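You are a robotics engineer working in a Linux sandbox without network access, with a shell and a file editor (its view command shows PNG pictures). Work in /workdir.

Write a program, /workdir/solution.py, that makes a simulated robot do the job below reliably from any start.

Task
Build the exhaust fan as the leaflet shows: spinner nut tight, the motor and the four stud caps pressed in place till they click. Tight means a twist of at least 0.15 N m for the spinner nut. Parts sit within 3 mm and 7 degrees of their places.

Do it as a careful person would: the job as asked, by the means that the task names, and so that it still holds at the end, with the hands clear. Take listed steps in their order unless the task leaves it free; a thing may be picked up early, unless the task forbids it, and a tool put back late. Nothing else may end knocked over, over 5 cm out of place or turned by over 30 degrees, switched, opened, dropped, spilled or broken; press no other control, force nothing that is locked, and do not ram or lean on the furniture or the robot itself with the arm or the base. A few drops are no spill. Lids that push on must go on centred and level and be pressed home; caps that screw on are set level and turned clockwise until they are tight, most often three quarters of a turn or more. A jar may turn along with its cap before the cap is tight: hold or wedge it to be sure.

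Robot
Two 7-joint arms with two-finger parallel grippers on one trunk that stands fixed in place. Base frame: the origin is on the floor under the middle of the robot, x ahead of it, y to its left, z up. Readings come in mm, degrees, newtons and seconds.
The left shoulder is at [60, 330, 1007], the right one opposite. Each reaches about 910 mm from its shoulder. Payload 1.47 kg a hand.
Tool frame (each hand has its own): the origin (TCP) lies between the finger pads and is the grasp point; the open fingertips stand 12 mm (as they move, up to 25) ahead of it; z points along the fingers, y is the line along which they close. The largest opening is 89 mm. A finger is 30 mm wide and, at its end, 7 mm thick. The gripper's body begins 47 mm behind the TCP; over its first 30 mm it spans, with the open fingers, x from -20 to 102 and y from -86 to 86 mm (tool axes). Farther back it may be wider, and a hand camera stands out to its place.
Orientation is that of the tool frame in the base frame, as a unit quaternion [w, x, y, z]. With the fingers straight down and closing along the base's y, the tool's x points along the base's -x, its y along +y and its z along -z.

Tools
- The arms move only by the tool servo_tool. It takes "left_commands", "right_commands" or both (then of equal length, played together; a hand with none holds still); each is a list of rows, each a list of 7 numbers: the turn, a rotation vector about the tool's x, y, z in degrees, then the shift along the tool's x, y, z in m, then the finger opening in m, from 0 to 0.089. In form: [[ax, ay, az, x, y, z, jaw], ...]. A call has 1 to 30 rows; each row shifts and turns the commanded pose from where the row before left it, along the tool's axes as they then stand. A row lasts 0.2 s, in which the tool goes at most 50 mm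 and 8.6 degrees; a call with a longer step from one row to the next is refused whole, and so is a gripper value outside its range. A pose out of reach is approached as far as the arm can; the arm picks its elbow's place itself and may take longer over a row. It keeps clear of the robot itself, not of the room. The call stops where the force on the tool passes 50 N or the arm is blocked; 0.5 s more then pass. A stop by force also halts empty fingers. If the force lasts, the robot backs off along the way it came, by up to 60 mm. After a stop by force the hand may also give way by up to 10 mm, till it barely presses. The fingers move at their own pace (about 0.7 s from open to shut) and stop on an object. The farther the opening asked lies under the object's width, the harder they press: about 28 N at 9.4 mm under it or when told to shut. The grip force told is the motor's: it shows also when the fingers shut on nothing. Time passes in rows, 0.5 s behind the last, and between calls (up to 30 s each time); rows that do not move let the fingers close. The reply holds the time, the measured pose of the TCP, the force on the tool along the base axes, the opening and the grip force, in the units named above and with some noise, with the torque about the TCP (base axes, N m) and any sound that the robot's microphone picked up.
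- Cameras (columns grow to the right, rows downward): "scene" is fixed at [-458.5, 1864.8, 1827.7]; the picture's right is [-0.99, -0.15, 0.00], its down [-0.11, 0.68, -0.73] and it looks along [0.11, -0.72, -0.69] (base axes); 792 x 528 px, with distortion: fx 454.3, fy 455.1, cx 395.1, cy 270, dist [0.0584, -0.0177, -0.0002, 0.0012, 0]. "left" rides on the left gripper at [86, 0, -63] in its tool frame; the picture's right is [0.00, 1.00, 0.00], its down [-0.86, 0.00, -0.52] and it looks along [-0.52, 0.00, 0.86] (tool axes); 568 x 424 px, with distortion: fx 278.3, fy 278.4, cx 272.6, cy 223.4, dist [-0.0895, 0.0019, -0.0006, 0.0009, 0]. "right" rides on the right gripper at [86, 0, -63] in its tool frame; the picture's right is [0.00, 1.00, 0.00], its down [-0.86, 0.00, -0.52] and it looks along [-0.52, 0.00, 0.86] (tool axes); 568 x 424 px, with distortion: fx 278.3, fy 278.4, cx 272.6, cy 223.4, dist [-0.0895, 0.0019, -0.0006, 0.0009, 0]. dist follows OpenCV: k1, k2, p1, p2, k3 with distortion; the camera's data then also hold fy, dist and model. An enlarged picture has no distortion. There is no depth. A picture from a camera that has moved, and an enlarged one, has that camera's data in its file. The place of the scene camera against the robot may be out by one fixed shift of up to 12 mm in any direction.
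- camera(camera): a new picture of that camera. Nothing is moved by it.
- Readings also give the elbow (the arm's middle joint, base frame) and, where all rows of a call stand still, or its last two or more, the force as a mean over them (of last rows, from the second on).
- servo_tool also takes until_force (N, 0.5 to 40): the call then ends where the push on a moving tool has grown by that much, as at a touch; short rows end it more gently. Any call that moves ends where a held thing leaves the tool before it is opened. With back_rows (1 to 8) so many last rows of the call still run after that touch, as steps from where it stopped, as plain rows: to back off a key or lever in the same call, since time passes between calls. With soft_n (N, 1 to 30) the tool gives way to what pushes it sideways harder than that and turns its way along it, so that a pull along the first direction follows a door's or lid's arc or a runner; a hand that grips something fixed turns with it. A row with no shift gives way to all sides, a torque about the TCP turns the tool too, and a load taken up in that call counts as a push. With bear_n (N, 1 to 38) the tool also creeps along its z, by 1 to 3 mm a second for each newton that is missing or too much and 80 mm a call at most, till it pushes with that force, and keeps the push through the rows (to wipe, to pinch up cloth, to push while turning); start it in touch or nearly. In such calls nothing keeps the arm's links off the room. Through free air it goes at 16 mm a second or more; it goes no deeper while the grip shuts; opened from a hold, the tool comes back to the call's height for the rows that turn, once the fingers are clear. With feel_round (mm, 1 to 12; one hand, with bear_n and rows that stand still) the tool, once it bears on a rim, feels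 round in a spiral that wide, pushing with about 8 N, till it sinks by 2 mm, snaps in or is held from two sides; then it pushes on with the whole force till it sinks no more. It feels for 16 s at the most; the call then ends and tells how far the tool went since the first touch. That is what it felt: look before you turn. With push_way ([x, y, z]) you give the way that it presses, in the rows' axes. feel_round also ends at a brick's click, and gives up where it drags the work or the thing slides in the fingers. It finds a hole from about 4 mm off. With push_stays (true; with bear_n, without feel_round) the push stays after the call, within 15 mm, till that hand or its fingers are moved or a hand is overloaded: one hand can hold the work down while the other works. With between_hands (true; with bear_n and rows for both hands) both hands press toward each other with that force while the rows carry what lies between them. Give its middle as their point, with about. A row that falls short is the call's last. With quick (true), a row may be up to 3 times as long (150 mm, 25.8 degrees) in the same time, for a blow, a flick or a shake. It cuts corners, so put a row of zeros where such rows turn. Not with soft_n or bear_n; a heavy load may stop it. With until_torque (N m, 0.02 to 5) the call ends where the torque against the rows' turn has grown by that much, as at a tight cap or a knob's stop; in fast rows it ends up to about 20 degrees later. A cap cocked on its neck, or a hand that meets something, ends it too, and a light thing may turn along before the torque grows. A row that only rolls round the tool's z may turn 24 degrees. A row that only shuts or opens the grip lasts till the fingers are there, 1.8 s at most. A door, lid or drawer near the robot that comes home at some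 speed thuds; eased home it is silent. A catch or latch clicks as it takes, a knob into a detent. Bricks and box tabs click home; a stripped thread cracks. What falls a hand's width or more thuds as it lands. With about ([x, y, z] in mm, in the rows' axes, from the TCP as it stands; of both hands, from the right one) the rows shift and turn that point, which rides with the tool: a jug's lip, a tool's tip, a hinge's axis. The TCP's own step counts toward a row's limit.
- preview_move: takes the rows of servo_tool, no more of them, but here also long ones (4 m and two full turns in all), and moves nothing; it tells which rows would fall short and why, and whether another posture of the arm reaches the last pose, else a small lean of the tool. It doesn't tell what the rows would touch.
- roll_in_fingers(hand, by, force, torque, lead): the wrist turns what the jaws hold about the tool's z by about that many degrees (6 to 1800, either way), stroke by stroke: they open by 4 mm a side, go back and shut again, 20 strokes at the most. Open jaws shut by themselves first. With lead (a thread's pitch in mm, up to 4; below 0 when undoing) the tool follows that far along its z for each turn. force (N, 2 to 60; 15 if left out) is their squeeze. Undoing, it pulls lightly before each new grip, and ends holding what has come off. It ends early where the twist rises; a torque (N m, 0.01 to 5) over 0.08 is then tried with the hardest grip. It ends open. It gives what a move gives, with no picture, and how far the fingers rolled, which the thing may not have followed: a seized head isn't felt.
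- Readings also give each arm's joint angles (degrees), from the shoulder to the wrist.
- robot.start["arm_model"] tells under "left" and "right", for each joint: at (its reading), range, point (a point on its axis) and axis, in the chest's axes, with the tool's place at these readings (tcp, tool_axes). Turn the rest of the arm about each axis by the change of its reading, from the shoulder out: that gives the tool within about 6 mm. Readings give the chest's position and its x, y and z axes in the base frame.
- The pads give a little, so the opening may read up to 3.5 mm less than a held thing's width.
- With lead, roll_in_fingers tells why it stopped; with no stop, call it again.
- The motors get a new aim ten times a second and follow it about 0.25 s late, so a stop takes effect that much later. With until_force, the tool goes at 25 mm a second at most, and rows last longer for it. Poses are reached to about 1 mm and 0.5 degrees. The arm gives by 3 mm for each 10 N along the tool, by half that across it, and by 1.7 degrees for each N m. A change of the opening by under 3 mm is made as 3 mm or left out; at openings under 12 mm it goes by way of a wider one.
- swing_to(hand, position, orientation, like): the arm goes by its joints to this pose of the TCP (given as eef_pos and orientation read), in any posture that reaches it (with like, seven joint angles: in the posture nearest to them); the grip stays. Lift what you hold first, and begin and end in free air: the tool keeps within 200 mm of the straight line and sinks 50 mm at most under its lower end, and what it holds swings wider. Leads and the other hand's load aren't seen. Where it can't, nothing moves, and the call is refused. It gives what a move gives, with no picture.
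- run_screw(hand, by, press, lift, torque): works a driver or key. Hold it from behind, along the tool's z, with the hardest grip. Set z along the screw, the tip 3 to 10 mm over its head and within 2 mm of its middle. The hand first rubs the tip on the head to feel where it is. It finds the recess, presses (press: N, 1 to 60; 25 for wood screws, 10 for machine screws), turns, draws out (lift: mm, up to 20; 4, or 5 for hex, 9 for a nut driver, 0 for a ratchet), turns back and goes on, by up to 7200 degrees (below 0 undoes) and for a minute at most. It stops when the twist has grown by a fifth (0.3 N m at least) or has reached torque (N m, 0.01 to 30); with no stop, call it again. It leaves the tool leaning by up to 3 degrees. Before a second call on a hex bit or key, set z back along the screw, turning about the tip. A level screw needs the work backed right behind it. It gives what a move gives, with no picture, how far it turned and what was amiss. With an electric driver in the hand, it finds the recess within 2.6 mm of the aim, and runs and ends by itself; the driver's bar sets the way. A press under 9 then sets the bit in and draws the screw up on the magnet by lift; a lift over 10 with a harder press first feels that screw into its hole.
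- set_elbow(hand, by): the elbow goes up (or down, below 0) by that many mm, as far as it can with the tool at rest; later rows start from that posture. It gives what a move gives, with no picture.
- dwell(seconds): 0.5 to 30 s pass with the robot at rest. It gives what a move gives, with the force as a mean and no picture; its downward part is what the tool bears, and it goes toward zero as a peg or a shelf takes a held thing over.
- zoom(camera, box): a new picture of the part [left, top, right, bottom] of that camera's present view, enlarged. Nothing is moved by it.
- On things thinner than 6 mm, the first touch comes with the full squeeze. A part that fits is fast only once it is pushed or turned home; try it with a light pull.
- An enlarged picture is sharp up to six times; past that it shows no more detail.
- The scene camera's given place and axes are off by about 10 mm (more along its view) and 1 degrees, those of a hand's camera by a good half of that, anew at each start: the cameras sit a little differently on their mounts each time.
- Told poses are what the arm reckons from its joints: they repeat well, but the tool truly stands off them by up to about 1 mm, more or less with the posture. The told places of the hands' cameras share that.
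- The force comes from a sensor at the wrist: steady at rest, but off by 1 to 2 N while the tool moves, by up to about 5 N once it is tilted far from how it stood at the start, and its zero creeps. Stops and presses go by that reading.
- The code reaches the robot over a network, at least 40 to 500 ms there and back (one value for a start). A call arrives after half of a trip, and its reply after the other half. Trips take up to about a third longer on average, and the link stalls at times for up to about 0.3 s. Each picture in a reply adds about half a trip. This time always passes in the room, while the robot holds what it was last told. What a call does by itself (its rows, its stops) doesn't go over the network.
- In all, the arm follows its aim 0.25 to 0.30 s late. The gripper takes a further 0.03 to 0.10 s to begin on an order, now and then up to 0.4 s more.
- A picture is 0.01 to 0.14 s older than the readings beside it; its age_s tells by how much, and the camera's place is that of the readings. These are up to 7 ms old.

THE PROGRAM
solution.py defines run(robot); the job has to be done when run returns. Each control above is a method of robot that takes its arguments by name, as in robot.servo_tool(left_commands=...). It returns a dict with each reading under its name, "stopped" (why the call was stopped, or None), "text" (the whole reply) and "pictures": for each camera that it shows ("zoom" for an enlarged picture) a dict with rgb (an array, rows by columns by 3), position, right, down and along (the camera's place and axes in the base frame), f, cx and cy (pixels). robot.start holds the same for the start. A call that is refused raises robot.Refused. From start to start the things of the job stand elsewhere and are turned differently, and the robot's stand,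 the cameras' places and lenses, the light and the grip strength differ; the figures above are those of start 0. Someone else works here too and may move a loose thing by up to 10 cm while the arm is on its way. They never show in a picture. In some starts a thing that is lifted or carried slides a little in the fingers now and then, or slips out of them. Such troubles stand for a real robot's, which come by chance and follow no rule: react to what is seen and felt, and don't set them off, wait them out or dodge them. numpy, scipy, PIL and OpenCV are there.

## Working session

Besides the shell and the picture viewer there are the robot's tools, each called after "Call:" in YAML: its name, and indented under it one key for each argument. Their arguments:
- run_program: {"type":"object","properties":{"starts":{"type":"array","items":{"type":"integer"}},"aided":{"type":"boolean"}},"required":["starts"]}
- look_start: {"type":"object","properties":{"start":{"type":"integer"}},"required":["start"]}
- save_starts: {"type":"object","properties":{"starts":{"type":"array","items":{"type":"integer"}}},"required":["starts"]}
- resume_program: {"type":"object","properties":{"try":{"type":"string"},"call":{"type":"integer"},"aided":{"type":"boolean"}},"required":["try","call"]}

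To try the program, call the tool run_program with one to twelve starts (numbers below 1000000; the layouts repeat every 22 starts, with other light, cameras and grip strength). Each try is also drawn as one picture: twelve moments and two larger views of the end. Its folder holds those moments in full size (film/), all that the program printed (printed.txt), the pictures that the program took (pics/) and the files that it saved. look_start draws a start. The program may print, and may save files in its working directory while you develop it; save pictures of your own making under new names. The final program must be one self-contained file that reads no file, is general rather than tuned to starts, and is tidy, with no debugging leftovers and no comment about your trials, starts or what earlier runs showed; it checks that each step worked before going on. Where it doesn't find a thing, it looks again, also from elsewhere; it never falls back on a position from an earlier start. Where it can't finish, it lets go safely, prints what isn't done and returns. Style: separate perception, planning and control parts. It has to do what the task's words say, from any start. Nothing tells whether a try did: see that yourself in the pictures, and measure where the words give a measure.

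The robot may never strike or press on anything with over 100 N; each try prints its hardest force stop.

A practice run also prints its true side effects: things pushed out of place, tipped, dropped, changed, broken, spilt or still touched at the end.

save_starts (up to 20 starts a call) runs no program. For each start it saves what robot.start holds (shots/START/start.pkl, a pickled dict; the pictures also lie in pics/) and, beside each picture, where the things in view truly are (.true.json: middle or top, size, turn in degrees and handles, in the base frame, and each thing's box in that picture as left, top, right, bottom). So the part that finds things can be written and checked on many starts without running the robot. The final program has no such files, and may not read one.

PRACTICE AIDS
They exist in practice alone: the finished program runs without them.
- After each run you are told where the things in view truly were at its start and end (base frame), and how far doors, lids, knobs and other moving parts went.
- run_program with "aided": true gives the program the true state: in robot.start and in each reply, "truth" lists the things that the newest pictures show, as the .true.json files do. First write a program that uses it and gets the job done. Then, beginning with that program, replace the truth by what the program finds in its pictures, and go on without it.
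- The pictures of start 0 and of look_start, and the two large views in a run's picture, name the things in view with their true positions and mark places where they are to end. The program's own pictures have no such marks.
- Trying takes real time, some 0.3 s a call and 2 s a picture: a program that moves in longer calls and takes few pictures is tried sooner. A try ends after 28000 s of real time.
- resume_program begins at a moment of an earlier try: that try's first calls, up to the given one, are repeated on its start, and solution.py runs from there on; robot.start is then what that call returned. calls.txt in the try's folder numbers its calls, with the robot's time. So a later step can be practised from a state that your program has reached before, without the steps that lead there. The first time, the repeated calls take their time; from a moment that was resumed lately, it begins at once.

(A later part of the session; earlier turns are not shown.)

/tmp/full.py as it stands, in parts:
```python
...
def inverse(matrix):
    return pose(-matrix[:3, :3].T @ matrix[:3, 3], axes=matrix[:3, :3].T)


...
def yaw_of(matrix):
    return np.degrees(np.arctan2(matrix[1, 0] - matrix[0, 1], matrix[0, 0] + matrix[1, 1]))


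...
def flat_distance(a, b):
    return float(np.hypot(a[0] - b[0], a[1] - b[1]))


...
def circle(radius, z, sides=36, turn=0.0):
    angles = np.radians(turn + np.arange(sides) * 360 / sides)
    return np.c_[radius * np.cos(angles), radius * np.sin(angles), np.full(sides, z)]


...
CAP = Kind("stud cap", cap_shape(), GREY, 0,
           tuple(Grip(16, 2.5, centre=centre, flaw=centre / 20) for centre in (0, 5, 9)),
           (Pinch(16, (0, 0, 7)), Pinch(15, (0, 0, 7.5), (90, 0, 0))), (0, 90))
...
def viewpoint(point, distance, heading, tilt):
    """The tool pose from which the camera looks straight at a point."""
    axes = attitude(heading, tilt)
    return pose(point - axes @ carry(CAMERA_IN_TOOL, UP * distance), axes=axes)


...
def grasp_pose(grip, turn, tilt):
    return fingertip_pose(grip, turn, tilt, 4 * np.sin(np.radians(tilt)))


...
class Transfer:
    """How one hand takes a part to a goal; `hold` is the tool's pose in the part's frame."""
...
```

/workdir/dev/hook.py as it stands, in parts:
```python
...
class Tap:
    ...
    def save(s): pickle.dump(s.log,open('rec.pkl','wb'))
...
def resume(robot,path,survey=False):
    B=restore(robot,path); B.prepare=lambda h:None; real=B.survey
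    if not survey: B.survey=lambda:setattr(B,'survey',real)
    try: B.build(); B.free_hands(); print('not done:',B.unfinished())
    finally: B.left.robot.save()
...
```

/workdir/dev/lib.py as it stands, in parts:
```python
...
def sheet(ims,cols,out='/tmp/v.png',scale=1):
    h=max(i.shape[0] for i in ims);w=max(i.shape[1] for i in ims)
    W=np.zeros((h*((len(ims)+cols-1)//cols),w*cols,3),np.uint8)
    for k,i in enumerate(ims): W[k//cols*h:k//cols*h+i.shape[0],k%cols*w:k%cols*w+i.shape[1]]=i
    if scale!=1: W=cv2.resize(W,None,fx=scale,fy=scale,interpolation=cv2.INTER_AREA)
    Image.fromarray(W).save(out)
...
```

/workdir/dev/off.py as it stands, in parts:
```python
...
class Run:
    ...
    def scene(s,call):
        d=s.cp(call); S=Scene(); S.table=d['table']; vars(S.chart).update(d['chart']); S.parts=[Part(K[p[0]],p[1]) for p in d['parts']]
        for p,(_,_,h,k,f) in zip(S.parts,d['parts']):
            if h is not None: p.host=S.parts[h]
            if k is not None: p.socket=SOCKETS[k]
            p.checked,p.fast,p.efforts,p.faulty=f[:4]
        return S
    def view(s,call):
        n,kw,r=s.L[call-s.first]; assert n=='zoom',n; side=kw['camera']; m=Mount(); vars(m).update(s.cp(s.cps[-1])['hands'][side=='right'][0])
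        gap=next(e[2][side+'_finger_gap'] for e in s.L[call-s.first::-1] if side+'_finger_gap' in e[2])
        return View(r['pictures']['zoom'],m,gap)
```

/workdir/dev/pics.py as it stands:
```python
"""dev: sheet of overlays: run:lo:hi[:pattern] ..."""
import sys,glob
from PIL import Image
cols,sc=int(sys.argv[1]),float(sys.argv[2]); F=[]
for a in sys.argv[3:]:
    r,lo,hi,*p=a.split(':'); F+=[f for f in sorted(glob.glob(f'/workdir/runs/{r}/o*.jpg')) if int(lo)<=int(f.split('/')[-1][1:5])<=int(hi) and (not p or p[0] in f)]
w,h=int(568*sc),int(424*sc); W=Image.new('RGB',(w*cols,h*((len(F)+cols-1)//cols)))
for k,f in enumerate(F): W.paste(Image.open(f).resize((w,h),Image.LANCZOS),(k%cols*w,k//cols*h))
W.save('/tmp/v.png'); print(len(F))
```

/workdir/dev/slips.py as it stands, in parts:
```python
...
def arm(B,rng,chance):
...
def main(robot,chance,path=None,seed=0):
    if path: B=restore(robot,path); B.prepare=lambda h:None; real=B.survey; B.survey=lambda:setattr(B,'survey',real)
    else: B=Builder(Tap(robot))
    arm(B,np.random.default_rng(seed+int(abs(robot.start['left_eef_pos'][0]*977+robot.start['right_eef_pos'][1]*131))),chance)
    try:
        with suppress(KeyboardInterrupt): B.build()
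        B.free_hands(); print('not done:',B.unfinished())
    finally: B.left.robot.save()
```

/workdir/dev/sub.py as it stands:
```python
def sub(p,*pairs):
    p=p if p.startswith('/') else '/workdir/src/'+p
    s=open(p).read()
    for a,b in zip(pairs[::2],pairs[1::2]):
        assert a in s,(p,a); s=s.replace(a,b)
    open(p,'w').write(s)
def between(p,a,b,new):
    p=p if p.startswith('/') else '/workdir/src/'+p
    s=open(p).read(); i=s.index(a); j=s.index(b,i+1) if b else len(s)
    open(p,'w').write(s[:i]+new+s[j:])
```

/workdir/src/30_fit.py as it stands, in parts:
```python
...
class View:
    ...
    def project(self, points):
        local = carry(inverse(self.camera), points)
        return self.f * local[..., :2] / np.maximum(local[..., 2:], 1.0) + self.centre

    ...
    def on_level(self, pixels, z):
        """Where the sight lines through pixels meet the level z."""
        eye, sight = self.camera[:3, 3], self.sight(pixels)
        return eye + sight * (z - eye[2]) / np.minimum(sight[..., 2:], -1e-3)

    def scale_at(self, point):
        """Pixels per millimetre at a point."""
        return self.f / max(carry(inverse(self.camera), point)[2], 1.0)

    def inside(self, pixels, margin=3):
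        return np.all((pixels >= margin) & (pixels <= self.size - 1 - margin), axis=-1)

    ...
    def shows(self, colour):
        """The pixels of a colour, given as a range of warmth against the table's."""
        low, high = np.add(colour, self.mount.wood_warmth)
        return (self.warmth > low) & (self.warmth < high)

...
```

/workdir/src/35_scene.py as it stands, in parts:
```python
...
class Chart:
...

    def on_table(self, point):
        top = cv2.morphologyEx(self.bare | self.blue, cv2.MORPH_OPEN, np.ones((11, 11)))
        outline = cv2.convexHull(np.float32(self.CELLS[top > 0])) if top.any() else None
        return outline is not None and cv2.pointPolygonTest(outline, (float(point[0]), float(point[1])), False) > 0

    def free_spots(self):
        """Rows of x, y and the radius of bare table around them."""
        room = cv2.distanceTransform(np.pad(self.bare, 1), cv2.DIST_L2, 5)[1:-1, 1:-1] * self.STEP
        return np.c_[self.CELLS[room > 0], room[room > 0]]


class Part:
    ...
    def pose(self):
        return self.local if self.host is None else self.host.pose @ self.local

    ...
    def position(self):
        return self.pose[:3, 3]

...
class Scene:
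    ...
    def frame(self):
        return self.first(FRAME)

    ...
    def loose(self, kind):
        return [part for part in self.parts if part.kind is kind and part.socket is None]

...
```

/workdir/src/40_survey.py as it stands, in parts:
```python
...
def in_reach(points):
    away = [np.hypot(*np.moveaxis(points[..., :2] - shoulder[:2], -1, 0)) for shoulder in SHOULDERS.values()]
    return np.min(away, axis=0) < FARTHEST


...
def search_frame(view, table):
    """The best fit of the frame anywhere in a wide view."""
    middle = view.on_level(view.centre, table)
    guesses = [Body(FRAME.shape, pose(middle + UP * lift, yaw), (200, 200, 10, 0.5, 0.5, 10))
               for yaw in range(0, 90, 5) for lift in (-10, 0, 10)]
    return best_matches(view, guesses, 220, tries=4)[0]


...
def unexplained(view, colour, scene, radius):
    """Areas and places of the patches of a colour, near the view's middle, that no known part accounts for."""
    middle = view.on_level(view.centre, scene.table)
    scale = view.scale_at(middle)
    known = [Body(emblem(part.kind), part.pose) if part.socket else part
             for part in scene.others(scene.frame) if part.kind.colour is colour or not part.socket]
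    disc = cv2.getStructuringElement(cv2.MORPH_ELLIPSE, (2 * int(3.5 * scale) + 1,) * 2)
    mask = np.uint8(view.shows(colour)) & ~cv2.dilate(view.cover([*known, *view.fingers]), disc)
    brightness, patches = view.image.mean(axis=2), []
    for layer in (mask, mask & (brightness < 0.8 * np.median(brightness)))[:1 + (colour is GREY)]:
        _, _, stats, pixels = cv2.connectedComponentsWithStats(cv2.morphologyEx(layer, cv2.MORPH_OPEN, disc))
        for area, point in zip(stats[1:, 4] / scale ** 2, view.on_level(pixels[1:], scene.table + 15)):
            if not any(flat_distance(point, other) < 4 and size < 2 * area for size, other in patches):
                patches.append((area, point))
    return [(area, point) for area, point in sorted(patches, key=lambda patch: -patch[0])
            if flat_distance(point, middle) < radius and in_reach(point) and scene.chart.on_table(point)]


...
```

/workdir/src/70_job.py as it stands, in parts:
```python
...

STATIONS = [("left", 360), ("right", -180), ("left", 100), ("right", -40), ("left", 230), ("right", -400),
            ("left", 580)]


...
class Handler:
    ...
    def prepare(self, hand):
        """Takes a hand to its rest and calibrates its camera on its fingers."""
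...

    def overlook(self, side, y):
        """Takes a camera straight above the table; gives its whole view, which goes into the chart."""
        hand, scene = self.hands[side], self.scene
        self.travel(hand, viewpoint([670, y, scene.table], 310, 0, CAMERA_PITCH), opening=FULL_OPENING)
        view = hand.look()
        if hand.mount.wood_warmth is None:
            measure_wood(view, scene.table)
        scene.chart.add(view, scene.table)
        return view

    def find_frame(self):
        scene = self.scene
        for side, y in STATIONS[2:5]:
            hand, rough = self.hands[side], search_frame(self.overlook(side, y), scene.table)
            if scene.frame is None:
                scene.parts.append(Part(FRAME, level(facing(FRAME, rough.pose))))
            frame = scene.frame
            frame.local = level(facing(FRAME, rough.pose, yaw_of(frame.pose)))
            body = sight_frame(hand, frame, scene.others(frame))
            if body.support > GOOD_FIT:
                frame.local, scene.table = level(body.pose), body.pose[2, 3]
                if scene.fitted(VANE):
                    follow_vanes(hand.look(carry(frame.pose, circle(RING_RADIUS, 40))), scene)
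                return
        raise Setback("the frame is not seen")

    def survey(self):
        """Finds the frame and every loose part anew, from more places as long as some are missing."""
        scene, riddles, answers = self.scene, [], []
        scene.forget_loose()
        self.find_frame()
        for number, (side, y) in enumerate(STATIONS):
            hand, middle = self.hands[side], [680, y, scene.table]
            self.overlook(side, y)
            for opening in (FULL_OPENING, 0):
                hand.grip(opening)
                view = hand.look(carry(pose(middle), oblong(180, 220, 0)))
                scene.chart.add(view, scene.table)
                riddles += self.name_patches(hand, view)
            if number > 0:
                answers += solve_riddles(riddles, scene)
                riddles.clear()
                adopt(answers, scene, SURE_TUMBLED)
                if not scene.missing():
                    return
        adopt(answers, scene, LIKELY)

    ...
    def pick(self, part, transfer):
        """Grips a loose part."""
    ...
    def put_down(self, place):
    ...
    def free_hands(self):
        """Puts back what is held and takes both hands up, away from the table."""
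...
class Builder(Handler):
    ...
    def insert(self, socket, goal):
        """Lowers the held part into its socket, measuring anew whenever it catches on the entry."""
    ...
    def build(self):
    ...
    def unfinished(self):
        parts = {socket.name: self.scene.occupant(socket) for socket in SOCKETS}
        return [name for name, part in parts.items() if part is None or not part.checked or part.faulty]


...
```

```bash
cd /workdir; grep "^CAPS\|^PICK\|SETBACK" runs/034_start5/log.txt | cut -c1-170; n=$(grep -n "RIGHTING" runs/034_start5/log.txt | head -1 | cut -d: -f1); sed -n "$n,+16p" runs/034_start5/log.txt | cut -c1-150; python dev/pics.py 6 0.4 034_start5:150:650:loose 034_start5:150:650:closely
```

```text
PICK left stud cap [588. 277. 744.] lean 0 cost 0.0 tilt 0 width 16 
PICK left stud cap [612. 424. 744.] lean 0 cost 0.0 tilt 0 width 16 
PICK left stud cap [596. 326. 744.] lean 0 cost 0.0 tilt 0 width 16 
PICK left stud cap [604. 375. 744.] lean 0 cost 0.0 tilt 0 width 16 
CAPS [([589.0, 265.0, 752.0], 90), ([582.0, 413.0, 752.0], 90), ([527.0, 196.0, 748.0], 90)]
PICK left stud cap [589. 265. 752.] lean 90 cost 10.2 tilt 45 width 16 RIGHTING to lean 35 tilt 10
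CAPS [([549.0, -7.0, 740.0], 1), ([581.0, 412.0, 752.0], 90), ([527.0, 196.0, 748.0], 90)]
PICK left stud cap [581. 412. 752.] lean 90 cost 10.4 tilt 0 width 16 RIGHTING to lean 35 tilt 55
CAPS [([526.0, 24.0, 740.0], 1), ([549.0, -7.0, 740.0], 0), ([527.0, 196.0, 748.0], 90)]
PICK left stud cap [527. 196. 748.] lean 90 cost 9.6 tilt 0 width 16 RIGHTING to lean 35 tilt 55
CAPS [([518.0, -38.0, 740.0], 1), ([526.0, 24.0, 740.0], 0), ([561.0, 60.0, 740.0], 0)]
PICK left stud cap [589. 265. 752.] lean 90 cost 10.2 tilt 45 width 16 RIGHTING to lean 35 tilt 10
 231  320.2 l servo 9  [575.8, 269.5, 853.2] h-25.4 t45.0 F [0.3, 0.0, 0.7] M [0.07, 0.1, -0.02] g 70.0 
 232  321.2 l servo 1  [575.4, 269.6, 839.0] h-26.1 t45.0 F [0.1, -0.3, 0.3] M [0.08, 0.05, 0.01] g 70.0 
       SEE loose cap 0.87 [588.53, 265.47, 751.29] yaw 19.3 lean 89.8 d [-0.1, 0.5, -0.9, 0.1, 0.2, 0.2]
 234  323.2 l servo 3  [575.7, 270.0, 793.6] h-26.1 t45.0 F [-0.2, -0.2, 0.6] M [0.09, 0.05, 0.02] g 22.0 
       SEE closely cap 0.79 [588.51, 265.5, 751.29] yaw 19.4 lean 89.7 d [-0.0, 0.0, 0.0, 0.0, 0.1, 0.0]
 236  325.3 l servo 4 {'until_force': 8} [575.1, 269.9, 775.9] h-25.5 t44.7 F [0.1, -0.2, 0.4] M [0.07, 0.06, 0.0] g 22.0 
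 237  326.8 l servo 1  [575.0, 269.8, 776.1] h-25.5 t44.8 F [0.2, -0.5, 0.4] M [0.09, 0.04, 0.03] g 16.1 
 238  329.6 l servo10  [573.8, 269.6, 871.0] h-25.0 t44.7 F [0.2, -0.3, 0.3] M [0.08, 0.07, 0.0] g 16.1 
 239  333.1 l servo12  [552.9, -11.3, 871.3] h-34.4 t10.0 F [0.2, 0.0, 0.6] M [0.0, 0.02, 0.01] g 16.1 
 240  335.2 l servo 6  [553.6, -11.6, 786.3] h-34.4 t9.8 F [0.2, -0.2, 0.9] M [0.03, 0.02, 0.0] g 16.1 
 241  337.0 l servo 4 {'until_force': 6} [552.4, -11.9, 770.6] h-34.5 t10.0 F [0.2, 0.0, 0.5] M [0.0, 0.02, 0.0] g 16.1 
 242  338.0 l servo 1  [552.3, -12.1, 770.8] h-34.5 t10.0 F [0.1, -0.3, 0.7] M [0.04, 0.0, 0.0] g 16.1 
 243  339.3 l servo 1  [551.9, -11.3, 770.9] h-34.5 t10.0 F [0.3, 0.1, 0.5] M [-0.01, 0.04, 0.0] g 28.0 
 244  340.6 l servo 2  [551.2, -11.1, 796.0] h-34.4 t9.9 F [0.3, -0.4, 0.5] M [0.06, 0.03, -0.01] g 28.0 
 245  342.2 l servo 4  [550.9, -11.5, 881.0] h-34.4 t9.8 F [0.1, 0.0, 0.5] M [0.0, 0.02, 0.0] g 28.0 
 246  345.1 l servo10  [659.9, 354.5, 959.7] h-0.1 t19.8 F [-0.3, -0.3, 0.2] M [0.06, -0.01, 0.0] g 28.0 
6
```

View /tmp/v.png

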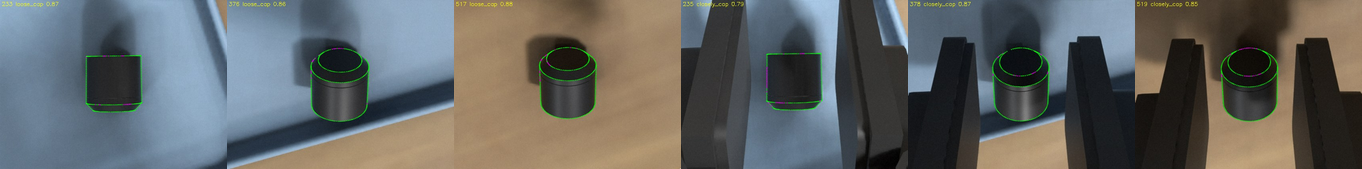

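```bash
cd /workdir/dev; cat > t2_.py <<'E'
from off import *
R=Run('034_start5'); cp=R.cps[1]; S=R.scene(R.cps[2]); c=np.array([492,12,747.]); ims=[]
print(R.cps, S.chart.on_table(c))
for i in range(R.cps[1],R.cps[2]):
    n,kw,r=R.L[i-R.first]
    if n!='zoom': continue
    v=R.view(i); px=v.project(c)
    if v.inside(px,-20) and v.scale_at(c)<1.5:
        P=unexplained(v,GREY,S,400); d=[(round(a),p.round(0).tolist()) for a,p in P if flat_distance(p,c)<40]
        print(i,kw,px,round(v.scale_at(c),2),d,v.on_level(v.centre,740))
        im=v.rgb.copy(); im[v.shows(GREY)]=im[v.shows(GREY)]*[.6,1,.6]; cv2.circle(im,tuple(int(a) for a in px),20,(255,0,0),1); ims.append(im)
sheet(ims[:9],3,scale=.75)
E
python t2_.py
```

```text
[17, 110, 247, 391, 531] True
112 {'camera': 'left', 'box': [0, 0, 568, 424]} [323.5  347.64] 0.69 [] [668.85  96.48 740.  ]
115 {'camera': 'left', 'box': [0, 0, 568, 424]} [498.52 345.77] 0.68 [(189, [493.0, 17.0, 755.0])] [670.2  355.27 740.  ]
132 {'camera': 'right', 'box': [0, 0, 568, 424]} [134.05 347.06] 0.68 [] [ 669.29 -177.84  740.  ]
134 {'camera': 'right', 'box': [70, 63, 477, 367]} [ 59.89 427.6 ] 1.17 [] [ 669.26 -178.18  740.  ]
154 {'camera': 'right', 'box': [70, 63, 477, 367]} [ 59.8  427.59] 1.17 [] [ 669.26 -178.26  740.  ]
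163 {'camera': 'left', 'box': [0, 0, 568, 424]} [323.85 349.37] 0.69 [] [670.65  97.05 740.  ]
165 {'camera': 'left', 'box': [67, 67, 471, 368]} [390.94 428.9 ] 1.18 [] [669.96  96.24 740.  ]
170 {'camera': 'left', 'box': [67, 66, 471, 368]} [390.49 429.03] 1.18 [] [670.06  96.24 740.  ]
180 {'camera': 'right', 'box': [0, 0, 568, 424]} [227.16 347.39] 0.68 [(3200, [464.0, 6.0, 755.0])] [668.76 -41.39 740.  ]
182 {'camera': 'right', 'box': [67, 60, 477, 366]} [223.58 428.97] 1.16 [] [668.33 -39.86 740.  ]
191 {'camera': 'right', 'box': [67, 60, 477, 366]} [223.54 428.9 ] 1.16 [] [668.33 -39.93 740.  ]
202 {'camera': 'left', 'box': [0, 0, 568, 424]} [411.38 348.18] 0.68 [] [670.78 225.3  740.  ]
204 {'camera': 'left', 'box': [65, 67, 469, 369]} [544.24 425.97] 1.17 [] [670.85 225.38 740.  ]
210 {'camera': 'left', 'box': [66, 67, 470, 369]} [543.05 426.1 ] 1.17 [] [670.85 225.51 740.  ]
216 {'camera': 'right', 'box': [0, 0, 568, 424]} [-17.69 346.15] 0.69 [] [ 668.7  -399.62  740.  ]
```

View /tmp/v.png

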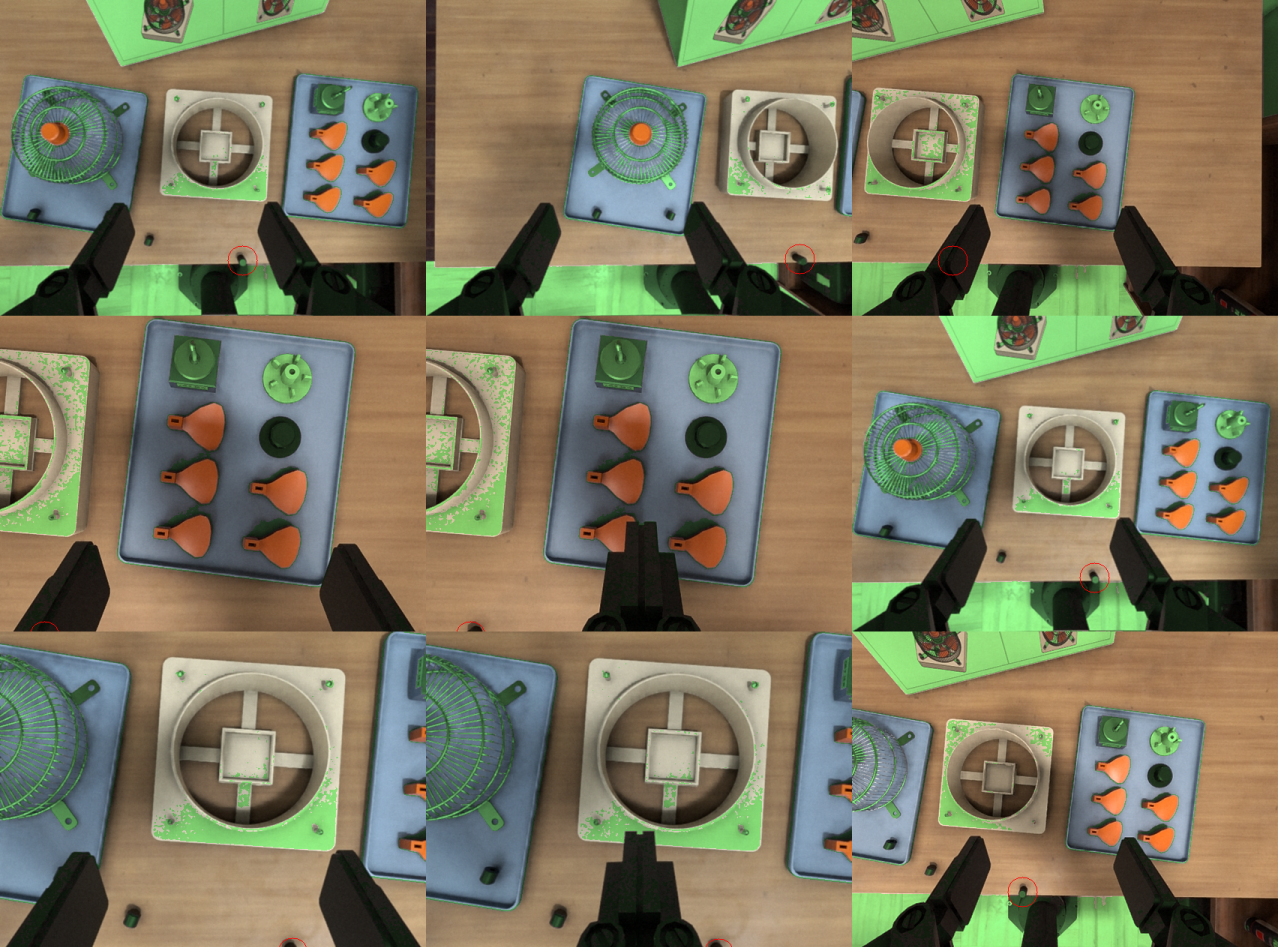

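```bash
cd /workdir/dev; python - <<'E'
from sub import *
between('35_scene.py','    def on_table(self, point):','    def free_spots','''    def table_pixels(self, view, table):
        """The pixels of a view that lie within the outline of the table's top."""
        top = cv2.morphologyEx(self.bare | self.blue, cv2.MORPH_OPEN, np.ones((11, 11)))
        mask = np.zeros(view.size[::-1], np.uint8)
        if top.any():
            pixels = view.project(np.insert(self.CELLS[top > 0], 2, table, axis=1))
            cv2.fillConvexPoly(mask, cv2.convexHull(np.int32(pixels)), 1)
        return mask

''')
sub('40_survey.py','''    brightness, patches = view''','''    mask &= scene.chart.table_pixels(view, scene.table)
    brightness, patches = view''',''' and in_reach(point) and scene.chart.on_table(point)]''',''' and in_reach(point)]''')
sub('70_job.py','''STATIONS = [("left", 360), ("right", -180), ("left", 100), ("right", -40), ("left", 230), ("right", -400),
            ("left", 580)]
''','''# The hands and the spots of the table (x, y) that they look down on, in the order of a search.
STATIONS = [("left", 670, 360), ("right", 670, -180), ("left", 670, 100), ("right", 670, -40), ("left", 670, 230),
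            ("left", 580, 150), ("right", 580, -130), ("left", 580, 420), ("right", 670, -400), ("left", 670, 580)]
''','''def overlook(self, side, y):''','''def overlook(self, side, x, y):''','viewpoint([670, y, scene.table]','viewpoint([x, y, scene.table]',
'''        for side, y in STATIONS[2:5]:
            hand, rough = self.hands[side], search_frame(self.overlook(side, y), scene.table)''','''        for side, x, y in STATIONS[2:5]:
            hand, rough = self.hands[side], search_frame(self.overlook(side, x, y), scene.table)''',
'''        for number, (side, y) in enumerate(STATIONS):
            hand, middle = self.hands[side], [680, y, scene.table]
            self.overlook(side, y)''','''        for number, (side, x, y) in enumerate(STATIONS):
            hand, middle = self.hands[side], [x + 10, y, scene.table]
            self.overlook(side, x, y)''')
sub('/workdir/dev/t2_.py',", S.chart.on_table(c)","")
E
python t2_.py | grep box; python lint.py; bash /tmp/mk.sh
cat > edge.py <<'E'
"""dev: puts caps near the table's front edge, then builds with drops"""
from hook import *
import slips
def main(robot,chance):
    tap=Tap(robot); B=Builder(tap); S=B.scene; rng=np.random.default_rng(int(abs(robot.start['left_eef_pos'][0]*977)))
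    try:
        for h in B.hands.values(): B.prepare(h)
        B.survey(); fy=S.frame.position[1]; caps=S.loose(CAP)
        for p,xy in zip(caps,[(496,rng.uniform(330,480)),(500,rng.uniform(200,280))]):
            hold=inverse(p.pose)@pose(p.position,0)@grasp_pose(CAP.grips[0],0,0)
            B.pick(p,Transfer(0,'left',16,hold,p.pose)); B.put_down(pose([*xy,S.table],yaw_of(p.pose)))
        B.free_hands(); B.prepare=lambda h:None; slips.arm(B,rng,chance)
        with suppress(KeyboardInterrupt): B.build()
        B.free_hands(); print('not done:',B.unfinished())
    finally: tap.save()
E
cat > /workdir/solution.py <<'E'
import sys; sys.path.insert(0,'/workdir/dev')
from edge import main
def run(robot): main(robot,dict(motor=1,hub=1,vane=.25,guard=1))
E
```

```text
112 {'camera': 'left', 'box': [0, 0, 568, 424]} [323.5  347.64] 0.69 [] [668.85  96.48 740.  ]
115 {'camera': 'left', 'box': [0, 0, 568, 424]} [498.52 345.77] 0.68 [(189, [493.0, 17.0, 755.0])] [670.2  355.27 740.  ]
132 {'camera': 'right', 'box': [0, 0, 568, 424]} [134.05 347.06] 0.68 [] [ 669.29 -177.84  740.  ]
134 {'camera': 'right', 'box': [70, 63, 477, 367]} [ 59.89 427.6 ] 1.17 [] [ 669.26 -178.18  740.  ]
154 {'camera': 'right', 'box': [70, 63, 477, 367]} [ 59.8  427.59] 1.17 [] [ 669.26 -178.26  740.  ]
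163 {'camera': 'left', 'box': [0, 0, 568, 424]} [323.85 349.37] 0.69 [] [670.65  97.05 740.  ]
165 {'camera': 'left', 'box': [67, 67, 471, 368]} [390.94 428.9 ] 1.18 [] [669.96  96.24 740.  ]
170 {'camera': 'left', 'box': [67, 66, 471, 368]} [390.49 429.03] 1.18 [] [670.06  96.24 740.  ]
180 {'camera': 'right', 'box': [0, 0, 568, 424]} [227.16 347.39] 0.68 [(4539, [474.0, 33.0, 755.0]), (2236, [473.0, 5.0, 755.0])] [668.76 -41.39 740.  ]
182 {'camera': 'right', 'box': [67, 60, 477, 366]} [223.58 428.97] 1.16 [] [668.33 -39.86 740.  ]
191 {'camera': 'right', 'box': [67, 60, 477, 366]} [223.54 428.9 ] 1.16 [] [668.33 -39.93 740.  ]
202 {'camera': 'left', 'box': [0, 0, 568, 424]} [411.38 348.18] 0.68 [] [670.78 225.3  740.  ]
204 {'camera': 'left', 'box': [65, 67, 469, 369]} [544.24 425.97] 1.17 [] [670.85 225.38 740.  ]
210 {'camera': 'left', 'box': [66, 67, 470, 369]} [543.05 426.1 ] 1.17 [] [670.85 225.51 740.  ]
216 {'camera': 'right', 'box': [0, 0, 568, 424]} [-17.69 346.15] 0.69 [] [ 668.7  -399.62  740.  ]
undefined []
unused []
unused attrs set()
2069 /tmp/full.py
```

Call:
run_program:
  starts: [7,8]

```text
start 7: the program ran to its end; ended at 2095 s after 1566 calls; force stops 0; side effects: none; picture: runs/035_start7/film.png
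truly, at the start (base frame, mm): exhaust fan frame middle [719.0, 60.0, 762.0], turned -89.0 degrees; blade hub middle [804.0, -251.0, 755.0], turned -95.0 degrees; orange fan vane middle [621.0, -138.0, 753.0], turned -95.0 degrees; orange fan vane middle [613.0, -238.0, 753.0], turned -95.0 degrees; orange fan vane middle [683.0, -144.0, 753.0], turned -95.0 degrees; orange fan vane middle [674.0, -243.0, 753.0], turned -95.0 degrees; orange fan vane middle [745.0, -149.0, 753.0], turned -95.0 degrees; wire guard middle [736.0, 343.0, 776.0], turned -83.0 degrees; square motor middle [813.0, -145.0, 772.0], turned -95.0 degrees; spinner nut middle [736.0, -245.0, 753.0], turned -95.0 degrees; stud cap middle [596.0, 402.0, 751.0], turned -83.0 degrees; stud cap middle [602.0, 353.0, 751.0], turned -83.0 degrees; stud cap middle [608.0, 303.0, 751.0], turned -83.0 degrees; stud cap middle [614.0, 253.0, 751.0], turned -83.0 degrees; guard tray middle [704.0, 339.0, 746.0], turned -83.0 degrees
truly, at the end (base frame, mm): 
Looking again: the left hand did not get there: the held thing left the tool.
Looking again: the left hand did not get there: the held thing left the tool.
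Looking again: the hub lay awkwardly and was set down anew.
Looking again: the hub lay awkwardly and was set down anew.
Looking again: the hub lay awkwardly and was set down anew.
Looking again: the hub lay awkwardly and was set down anew.
Looking again: the hub lay awkwardly and was set down anew.
Looking again: the hub lay awkwardly and was set down anew.
not done: ['hub', 'vane 1', 'vane 2', 'vane 3', 'vane 4', 'vane 5', 'spinner nut', 'guard', 'stud cap 1', 'stud cap 2', 'stud cap 3', 'stud cap 4']

start 8: the program ran to its end; ended at 1780 s after 1455 calls; force stops 0; side effects: none; picture: runs/035_start8/film.png
truly, at the start (base frame, mm): exhaust fan frame middle [710.0, 152.0, 762.0], turned -87.0 degrees; blade hub middle [808.0, -148.0, 755.0], turned -93.0 degrees; orange fan vane middle [621.0, -41.0, 753.0], turned -93.0 degrees; orange fan vane middle [616.0, -141.0, 753.0], turned -93.0 degrees; orange fan vane middle [683.0, -45.0, 753.0], turned -93.0 degrees; orange fan vane middle [678.0, -145.0, 753.0], turned -93.0 degrees; orange fan vane middle [745.0, -48.0, 753.0], turned -93.0 degrees; wire guard middle [746.0, 437.0, 776.0], turned -85.0 degrees; square motor middle [813.0, -42.0, 772.0], turned -93.0 degrees; spinner nut middle [740.0, -145.0, 753.0], turned -93.0 degrees; stud cap middle [608.0, 499.0, 751.0], turned -85.0 degrees; stud cap middle [613.0, 449.0, 751.0], turned -85.0 degrees; stud cap middle [617.0, 399.0, 751.0], turned -85.0 degrees; stud cap middle [622.0, 349.0, 751.0], turned -85.0 degrees; vane tray middle [718.0, -95.0, 747.0], turned -93.0 degrees
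truly, at the end (base frame, mm): exhaust fan frame middle [709.0, 152.0, 762.0], turned -87.0 degrees; blade hub middle [710.0, 152.0, 780.0], turned -88.0 degrees; orange fan vane middle [711.0, 109.0, 782.0], turned -88.0 degrees; orange fan vane middle [751.0, 141.0, 782.0], turned -14.0 degrees; orange fan vane middle [734.0, 188.0, 782.0], turned 56.0 degrees; orange fan vane middle [683.0, 186.0, 782.0], turned 128.0 degrees; orange fan vane middle [669.0, 138.0, 782.0], turned -160.0 degrees; wire guard middle [710.0, 151.0, 798.0], turned -87.0 degrees; square motor middle [709.0, 152.0, 772.0], turned -87.0 degrees; spinner nut middle [709.0, 152.0, 800.0], turned -77.0 degrees; stud cap middle [637.0, 70.0, 776.0], turned -77.0 degrees; stud cap middle [791.0, 79.0, 776.0], turned -117.0 degrees; stud cap middle [782.0, 233.0, 776.0], turned -61.0 degrees; stud cap middle [628.0, 224.0, 776.0], turned -115.0 degrees; guard tray middle [715.0, 434.0, 746.0], turned -85.0 degrees; vane tray middle [718.0, -94.0, 747.0], turned -93.0 degrees
Looking again: the motor is not seen where it should be.
Looking again: the left hand did not get there: the held thing left the tool.
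Looking again: the left hand did not get there: the held thing left the tool.
Looking again: the left hand did not get there: the held thing left the tool.
Looking again: the left hand did not get there: out of reach.
not done: []
```

```bash
cd /workdir; python dev/st.py 035; grep "DROP\|PICK.*hub\|SEE [lc].*hub\|MERIT 0.[6-9].*hub" runs/035_start7/log.txt | cut -c1-130 | tail -32; grep -B5 "out of reach" runs/035_start8/log.txt | cut -c1-220 | head -12;  grep -B3 -A1 "SETBACK in pick the motor" runs/035_start8/log.txt | cut -c1-200; grep "MERIT 0.[6-9].*motor" runs/035_start8/log.txt | head -3
```

```text
035_start7 
  | survey@18 L L 
  | survey@89 
  | motor@253 R L DROP  
  | survey@300 
  | motor@468 L ok 1.1 [snap 25] -0.0 | hub@501 R L DROP  
  | survey@535 | hub@680 L(175)>110  
  | survey@696 | hub@851 R(180)>95  
  | survey@871 | hub@1018 L(180)>95  
  | survey@1034 | hub@1189 R(180)>95  
  | survey@1209 | hub@1368 L(180)>95  
  | survey@1388 | hub@1547 R(180)>95 
   low: closely.hub@684:0.55 1
035_start8 
  | survey@17 L L 
  | survey@87 
  | motor@232 R L <<254 the motor is not seen where it should be>> 
  | survey@258 
  | motor@399 L DROP  
  | survey@411 
  | motor@546 L ok 1.4 [snap 25] 0.2 | hub@580 R L DROP  
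  | survey@615 | hub@747 L ok -0.7 
  | vane1@769 L ok 2.7 0.3 | vane2@804 L ok 0.0 | vane3@828 R L(21) ok 0.1 | vane4@870 R L(21) ok 0.2 | vane5@911 R L(21) ok 0.4 
  | nut@955 0.4 0.4 R L MISS ok 6.1 0.3 | guard@1037 L DROP  
  | survey@1049 | guard@1135 L(11) ok -0.0 | cap1@1157 L ok 1.1 [snap 25] -0.1 | cap2@1193 L ok 1.1 [snap 25] -0.5 | cap3@1229 L ok 1.4 [snap 25] 0.2 | cap4@1265 L>0 <<1268 the left hand did not get there: out of reach>> 
  | survey@1273 | cap4@1419 L ok 0.8 [snap 25] -0.3
   low: loose.motor@254:0.16 best_lea.motor@254:0.2 2
PICK left hub [521. -45. 739.] lean 0 cost 0.0 tilt 0 width 44 
       SEE loose hub 0.81 [518.93, -44.31, 739.89] yaw -89.9 lean 0.0 d [-1.8, 0.3, 1.3, 0.0, -0.0, -0.0]
       SEE closely hub 0.82 [518.91, -44.33, 739.92] yaw -89.9 lean 0.1 d [-0.0, -0.0, 0.0, -0.0, -0.0, -0.0]
DROP hub left [690.  73. 843.]
       MERIT 0.95 tumbled hub [652. 105. 769.] lean 167 6s
       MERIT 0.98 tumbled hub [651. 105. 768.] lean 175 5s
PICK left hub [651. 105. 768.] lean 175 cost 36.7 tilt 10 width 56 RIGHTING to lean 110 tilt 55
       SEE loose hub 0.67 [650.85, 104.73, 767.81] yaw 4.3 lean 175.3 d [-0.5, -0.7, -0.0, 0.8, -0.4, -0.5]
       SEE closely hub 0.55 [651.25, 104.7, 767.6] yaw 4.1 lean 175.8 d [0.4, -0.0, -0.2, 0.4, 0.3, -0.3]
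       MERIT 0.91 tumbled hub [563.  44. 763.] lean 180 5s
       MERIT 0.89 tumbled hub [563.  44. 763.] lean 180 6s
PICK right hub [563.  44. 763.] lean 180 cost 30.5 tilt 30 width 56 RIGHTING to lean 95 tilt 55
       SEE loose hub 0.96 [562.51, 45.87, 761.93] yaw 173.5 lean 179.9 d [-0.8, 1.5, -0.8, -0.1, 0.2, -0.1]
       SEE closely hub 0.91 [562.43, 45.88, 761.78] yaw -168.7 lean 179.8 d [-0.1, 0.0, -0.1, -0.0, -0.1, 0.1]
       MERIT 0.89 tumbled hub [558. -18. 763.] lean 180 6s
PICK left hub [558. -18. 763.] lean 180 cost 29.8 tilt 30 width 56 RIGHTING to lean 95 tilt 55
       SEE loose hub 0.95 [554.2, -17.03, 762.6] yaw -158.8 lean 179.9 d [-3.7, 0.7, 0.0, 0.0, 0.0, 0.1]
       SEE closely hub 0.89 [554.09, -16.96, 762.55] yaw -170.6 lean 179.7 d [-0.1, 0.1, -0.0, 0.1, -0.1, -0.0]
       MERIT 0.93 tumbled hub [558.  45. 763.] lean 180 7s
       MERIT 0.93 tumbled hub [558.  45. 763.] lean 180 6s
PICK right hub [558.  45. 763.] lean 180 cost 30.3 tilt 30 width 56 RIGHTING to lean 95 tilt 55
       SEE loose hub 0.95 [557.2, 46.59, 761.73] yaw 130.0 lean 179.9 d [-0.7, 1.6, -1.0, -0.0, 0.3, -0.1]
       SEE closely hub 0.91 [557.01, 46.7, 761.81] yaw 162.3 lean 179.8 d [-0.2, 0.1, 0.1, -0.0, -0.1, 0.0]
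       MERIT 0.90 tumbled hub [545.  -5. 763.] lean 180 6s
PICK left hub [545.  -5. 763.] lean 180 cost 29.5 tilt 30 width 56 RIGHTING to lean 95 tilt 55
       SEE loose hub 0.94 [541.36, -3.71, 762.67] yaw -16.8 lean 179.9 d [-4.0, 0.9, -0.0, 0.1, 0.0, -0.1]
       SEE closely hub 0.87 [541.33, -3.64, 762.63] yaw -18.6 lean 179.8 d [-0.0, 0.1, -0.0, 0.0, -0.0, 0.0]
       MERIT 0.90 tumbled hub [561.  38. 763.] lean 180 6s
       MERIT 0.90 tumbled hub [561.  39. 763.] lean 180 6s
PICK right hub [561.  39. 763.] lean 180 cost 30.4 tilt 30 width 56 RIGHTING to lean 95 tilt 55
       SEE loose hub 0.94 [560.21, 40.13, 761.69] yaw 32.7 lean 179.9 d [-0.7, 1.5, -1.2, -0.1, 0.0, 0.0]
       SEE closely hub 0.92 [560.14, 40.11, 761.76] yaw 70.4 lean 179.8 d [-0.1, -0.0, 0.1, 0.0, -0.1, 0.1]
INSPECTED stud cap 0.2
1265 1617.0 l servo 1  [630.0, 223.8, 850.7] h-10.3 t0.1 F [0.6, 1.1, 0.6] M [-0.18, 0.11, 0.02] g 88.8 
CHECKPOINT stud cap 4 1265
PICK left stud cap [782. 268. 740.] lean 4 cost 6.2 tilt 4 width 16 RIGHTING to lean 0 tilt 0
1266 1620.7 l servo 2  [630.3, 224.1, 892.7] h-10.3 t0.1 F [0.7, 1.1, 0.3] M [-0.18, 0.13, 0.01] g 88.8 
1267 1624.1 l servo13  [768.4, 269.0, 892.9] h82.0 t0.2 F [0.5, 1.1, 0.5] M [-0.19, 0.09, 0.01] g 70.0 left hand out of reach, approached as far as the arm can: row 13 (row 13: the arm is stretched; short by 13.0 mm and 
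1268 1624.8 l servo 2  [769.0, 270.1, 891.6] h83.1 t0.1 F [0.6, 1.0, 0.2] M [-0.16, 0.09, 0.01] g 70.0 left hand out of reach, approached as far as the arm can: row 1 (row 1: the arm is stretched; short by 6.0 mm and 3.0
SETBACK in pick the left hand did not get there: out of reach
SETBACK in complete the left hand did not get there: out of reach
 254  290.4 l servo10  [525.8, 0.4, 866.7] h-0.0 t0.3 F [0.3, 0.1, 0.8] M [0.01, 0.02, -0.01] g 70.0 
       SEE loose motor 0.16 [523.01, 0.58, 742.52] yaw -90.6 lean 0.7 d [-4.1, 0.2, 3.1, 0.6, 0.3, -0.5]
       SEE best_lean motor 0.20 [523.94, 0.48, 743.95] yaw -91.3 lean 3.3 d [0.9, -0.1, 1.4, 0.7, -3.3, -0.7]
SETBACK in pick the motor is not seen where it should be
SETBACK in complete the motor is not seen where it should be
       MERIT 0.75 upright motor [815. -43. 744.] lean 1 2s
       MERIT 0.76 upright motor [815. -43. 744.] lean 1 2s
       MERIT 0.66 upright motor [526.  64. 740.] lean 0 1s
```

```bash
cd /workdir; for s in 7 8; do awk '/CHECKPOINT survey/{k++} k==2' runs/035_start$s/log.txt | grep "MERIT 0.[5-9].*cap" | awk '{$1=$1};1' | cut -c7- | sed 's/stud cap//; s/lean//' | tr '\n' ';'; echo; done; python dev/pics.py 6 0.4 035_start7:89:253:cap 035_start8:87:232:cap
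```

```text
0.84 upright  [601. 353. 745.]  0 0s;0.85 upright  [595. 403. 745.]  0 0s;0.74 upright  [502. 249. 741.]  1 0s;0.65 upright  [497. 381. 741.]  1 0s;0.64 upright  [497. 381. 741.]  1 0s;0.60 tumbled  [497. 381. 741.]  0 1s;0.58 tumbled  [497. 381. 741.]  0 1s;0.52 tumbled  [465. -68. 749.]  90 1s;0.94 upright  [497. 382. 741.]  0 0s;
0.88 upright  [623. 351. 744.]  0 0s;0.84 upright  [619. 400. 744.]  0 0s;0.59 tumbled  [701. 195. 748.]  90 2s;0.62 tumbled  [715. 205. 748.]  90 1s;0.50 tumbled  [668. 155. 748.]  90 1s;0.60 tumbled  [720. 111. 749.]  90 1s;0.65 tumbled  [681. 152. 748.]  90 1s;0.50 tumbled  [706. 194. 757.]  90 1s;0.52 tumbled  [707. 189. 748.]  90 1s;0.51 tumbled  [712. 119. 748.]  90 1s;0.56 tumbled  [743. 156. 748.]  90 1s;0.59 tumbled  [715. 191. 753.]  90 1s;0.92 upright  [500. 255. 740.]  0 0s;0.61 tumbled  [669. 158. 754.]  90 1s;0.65 tumbled  [747. 147. 756.]  90 1s;0.59 tumbled  [669. 158. 754.]  90 1s;0.65 tumbled  [747. 162. 756.]  90 1s;0.95 upright  [498. 427. 740.]  0 0s;
36
```

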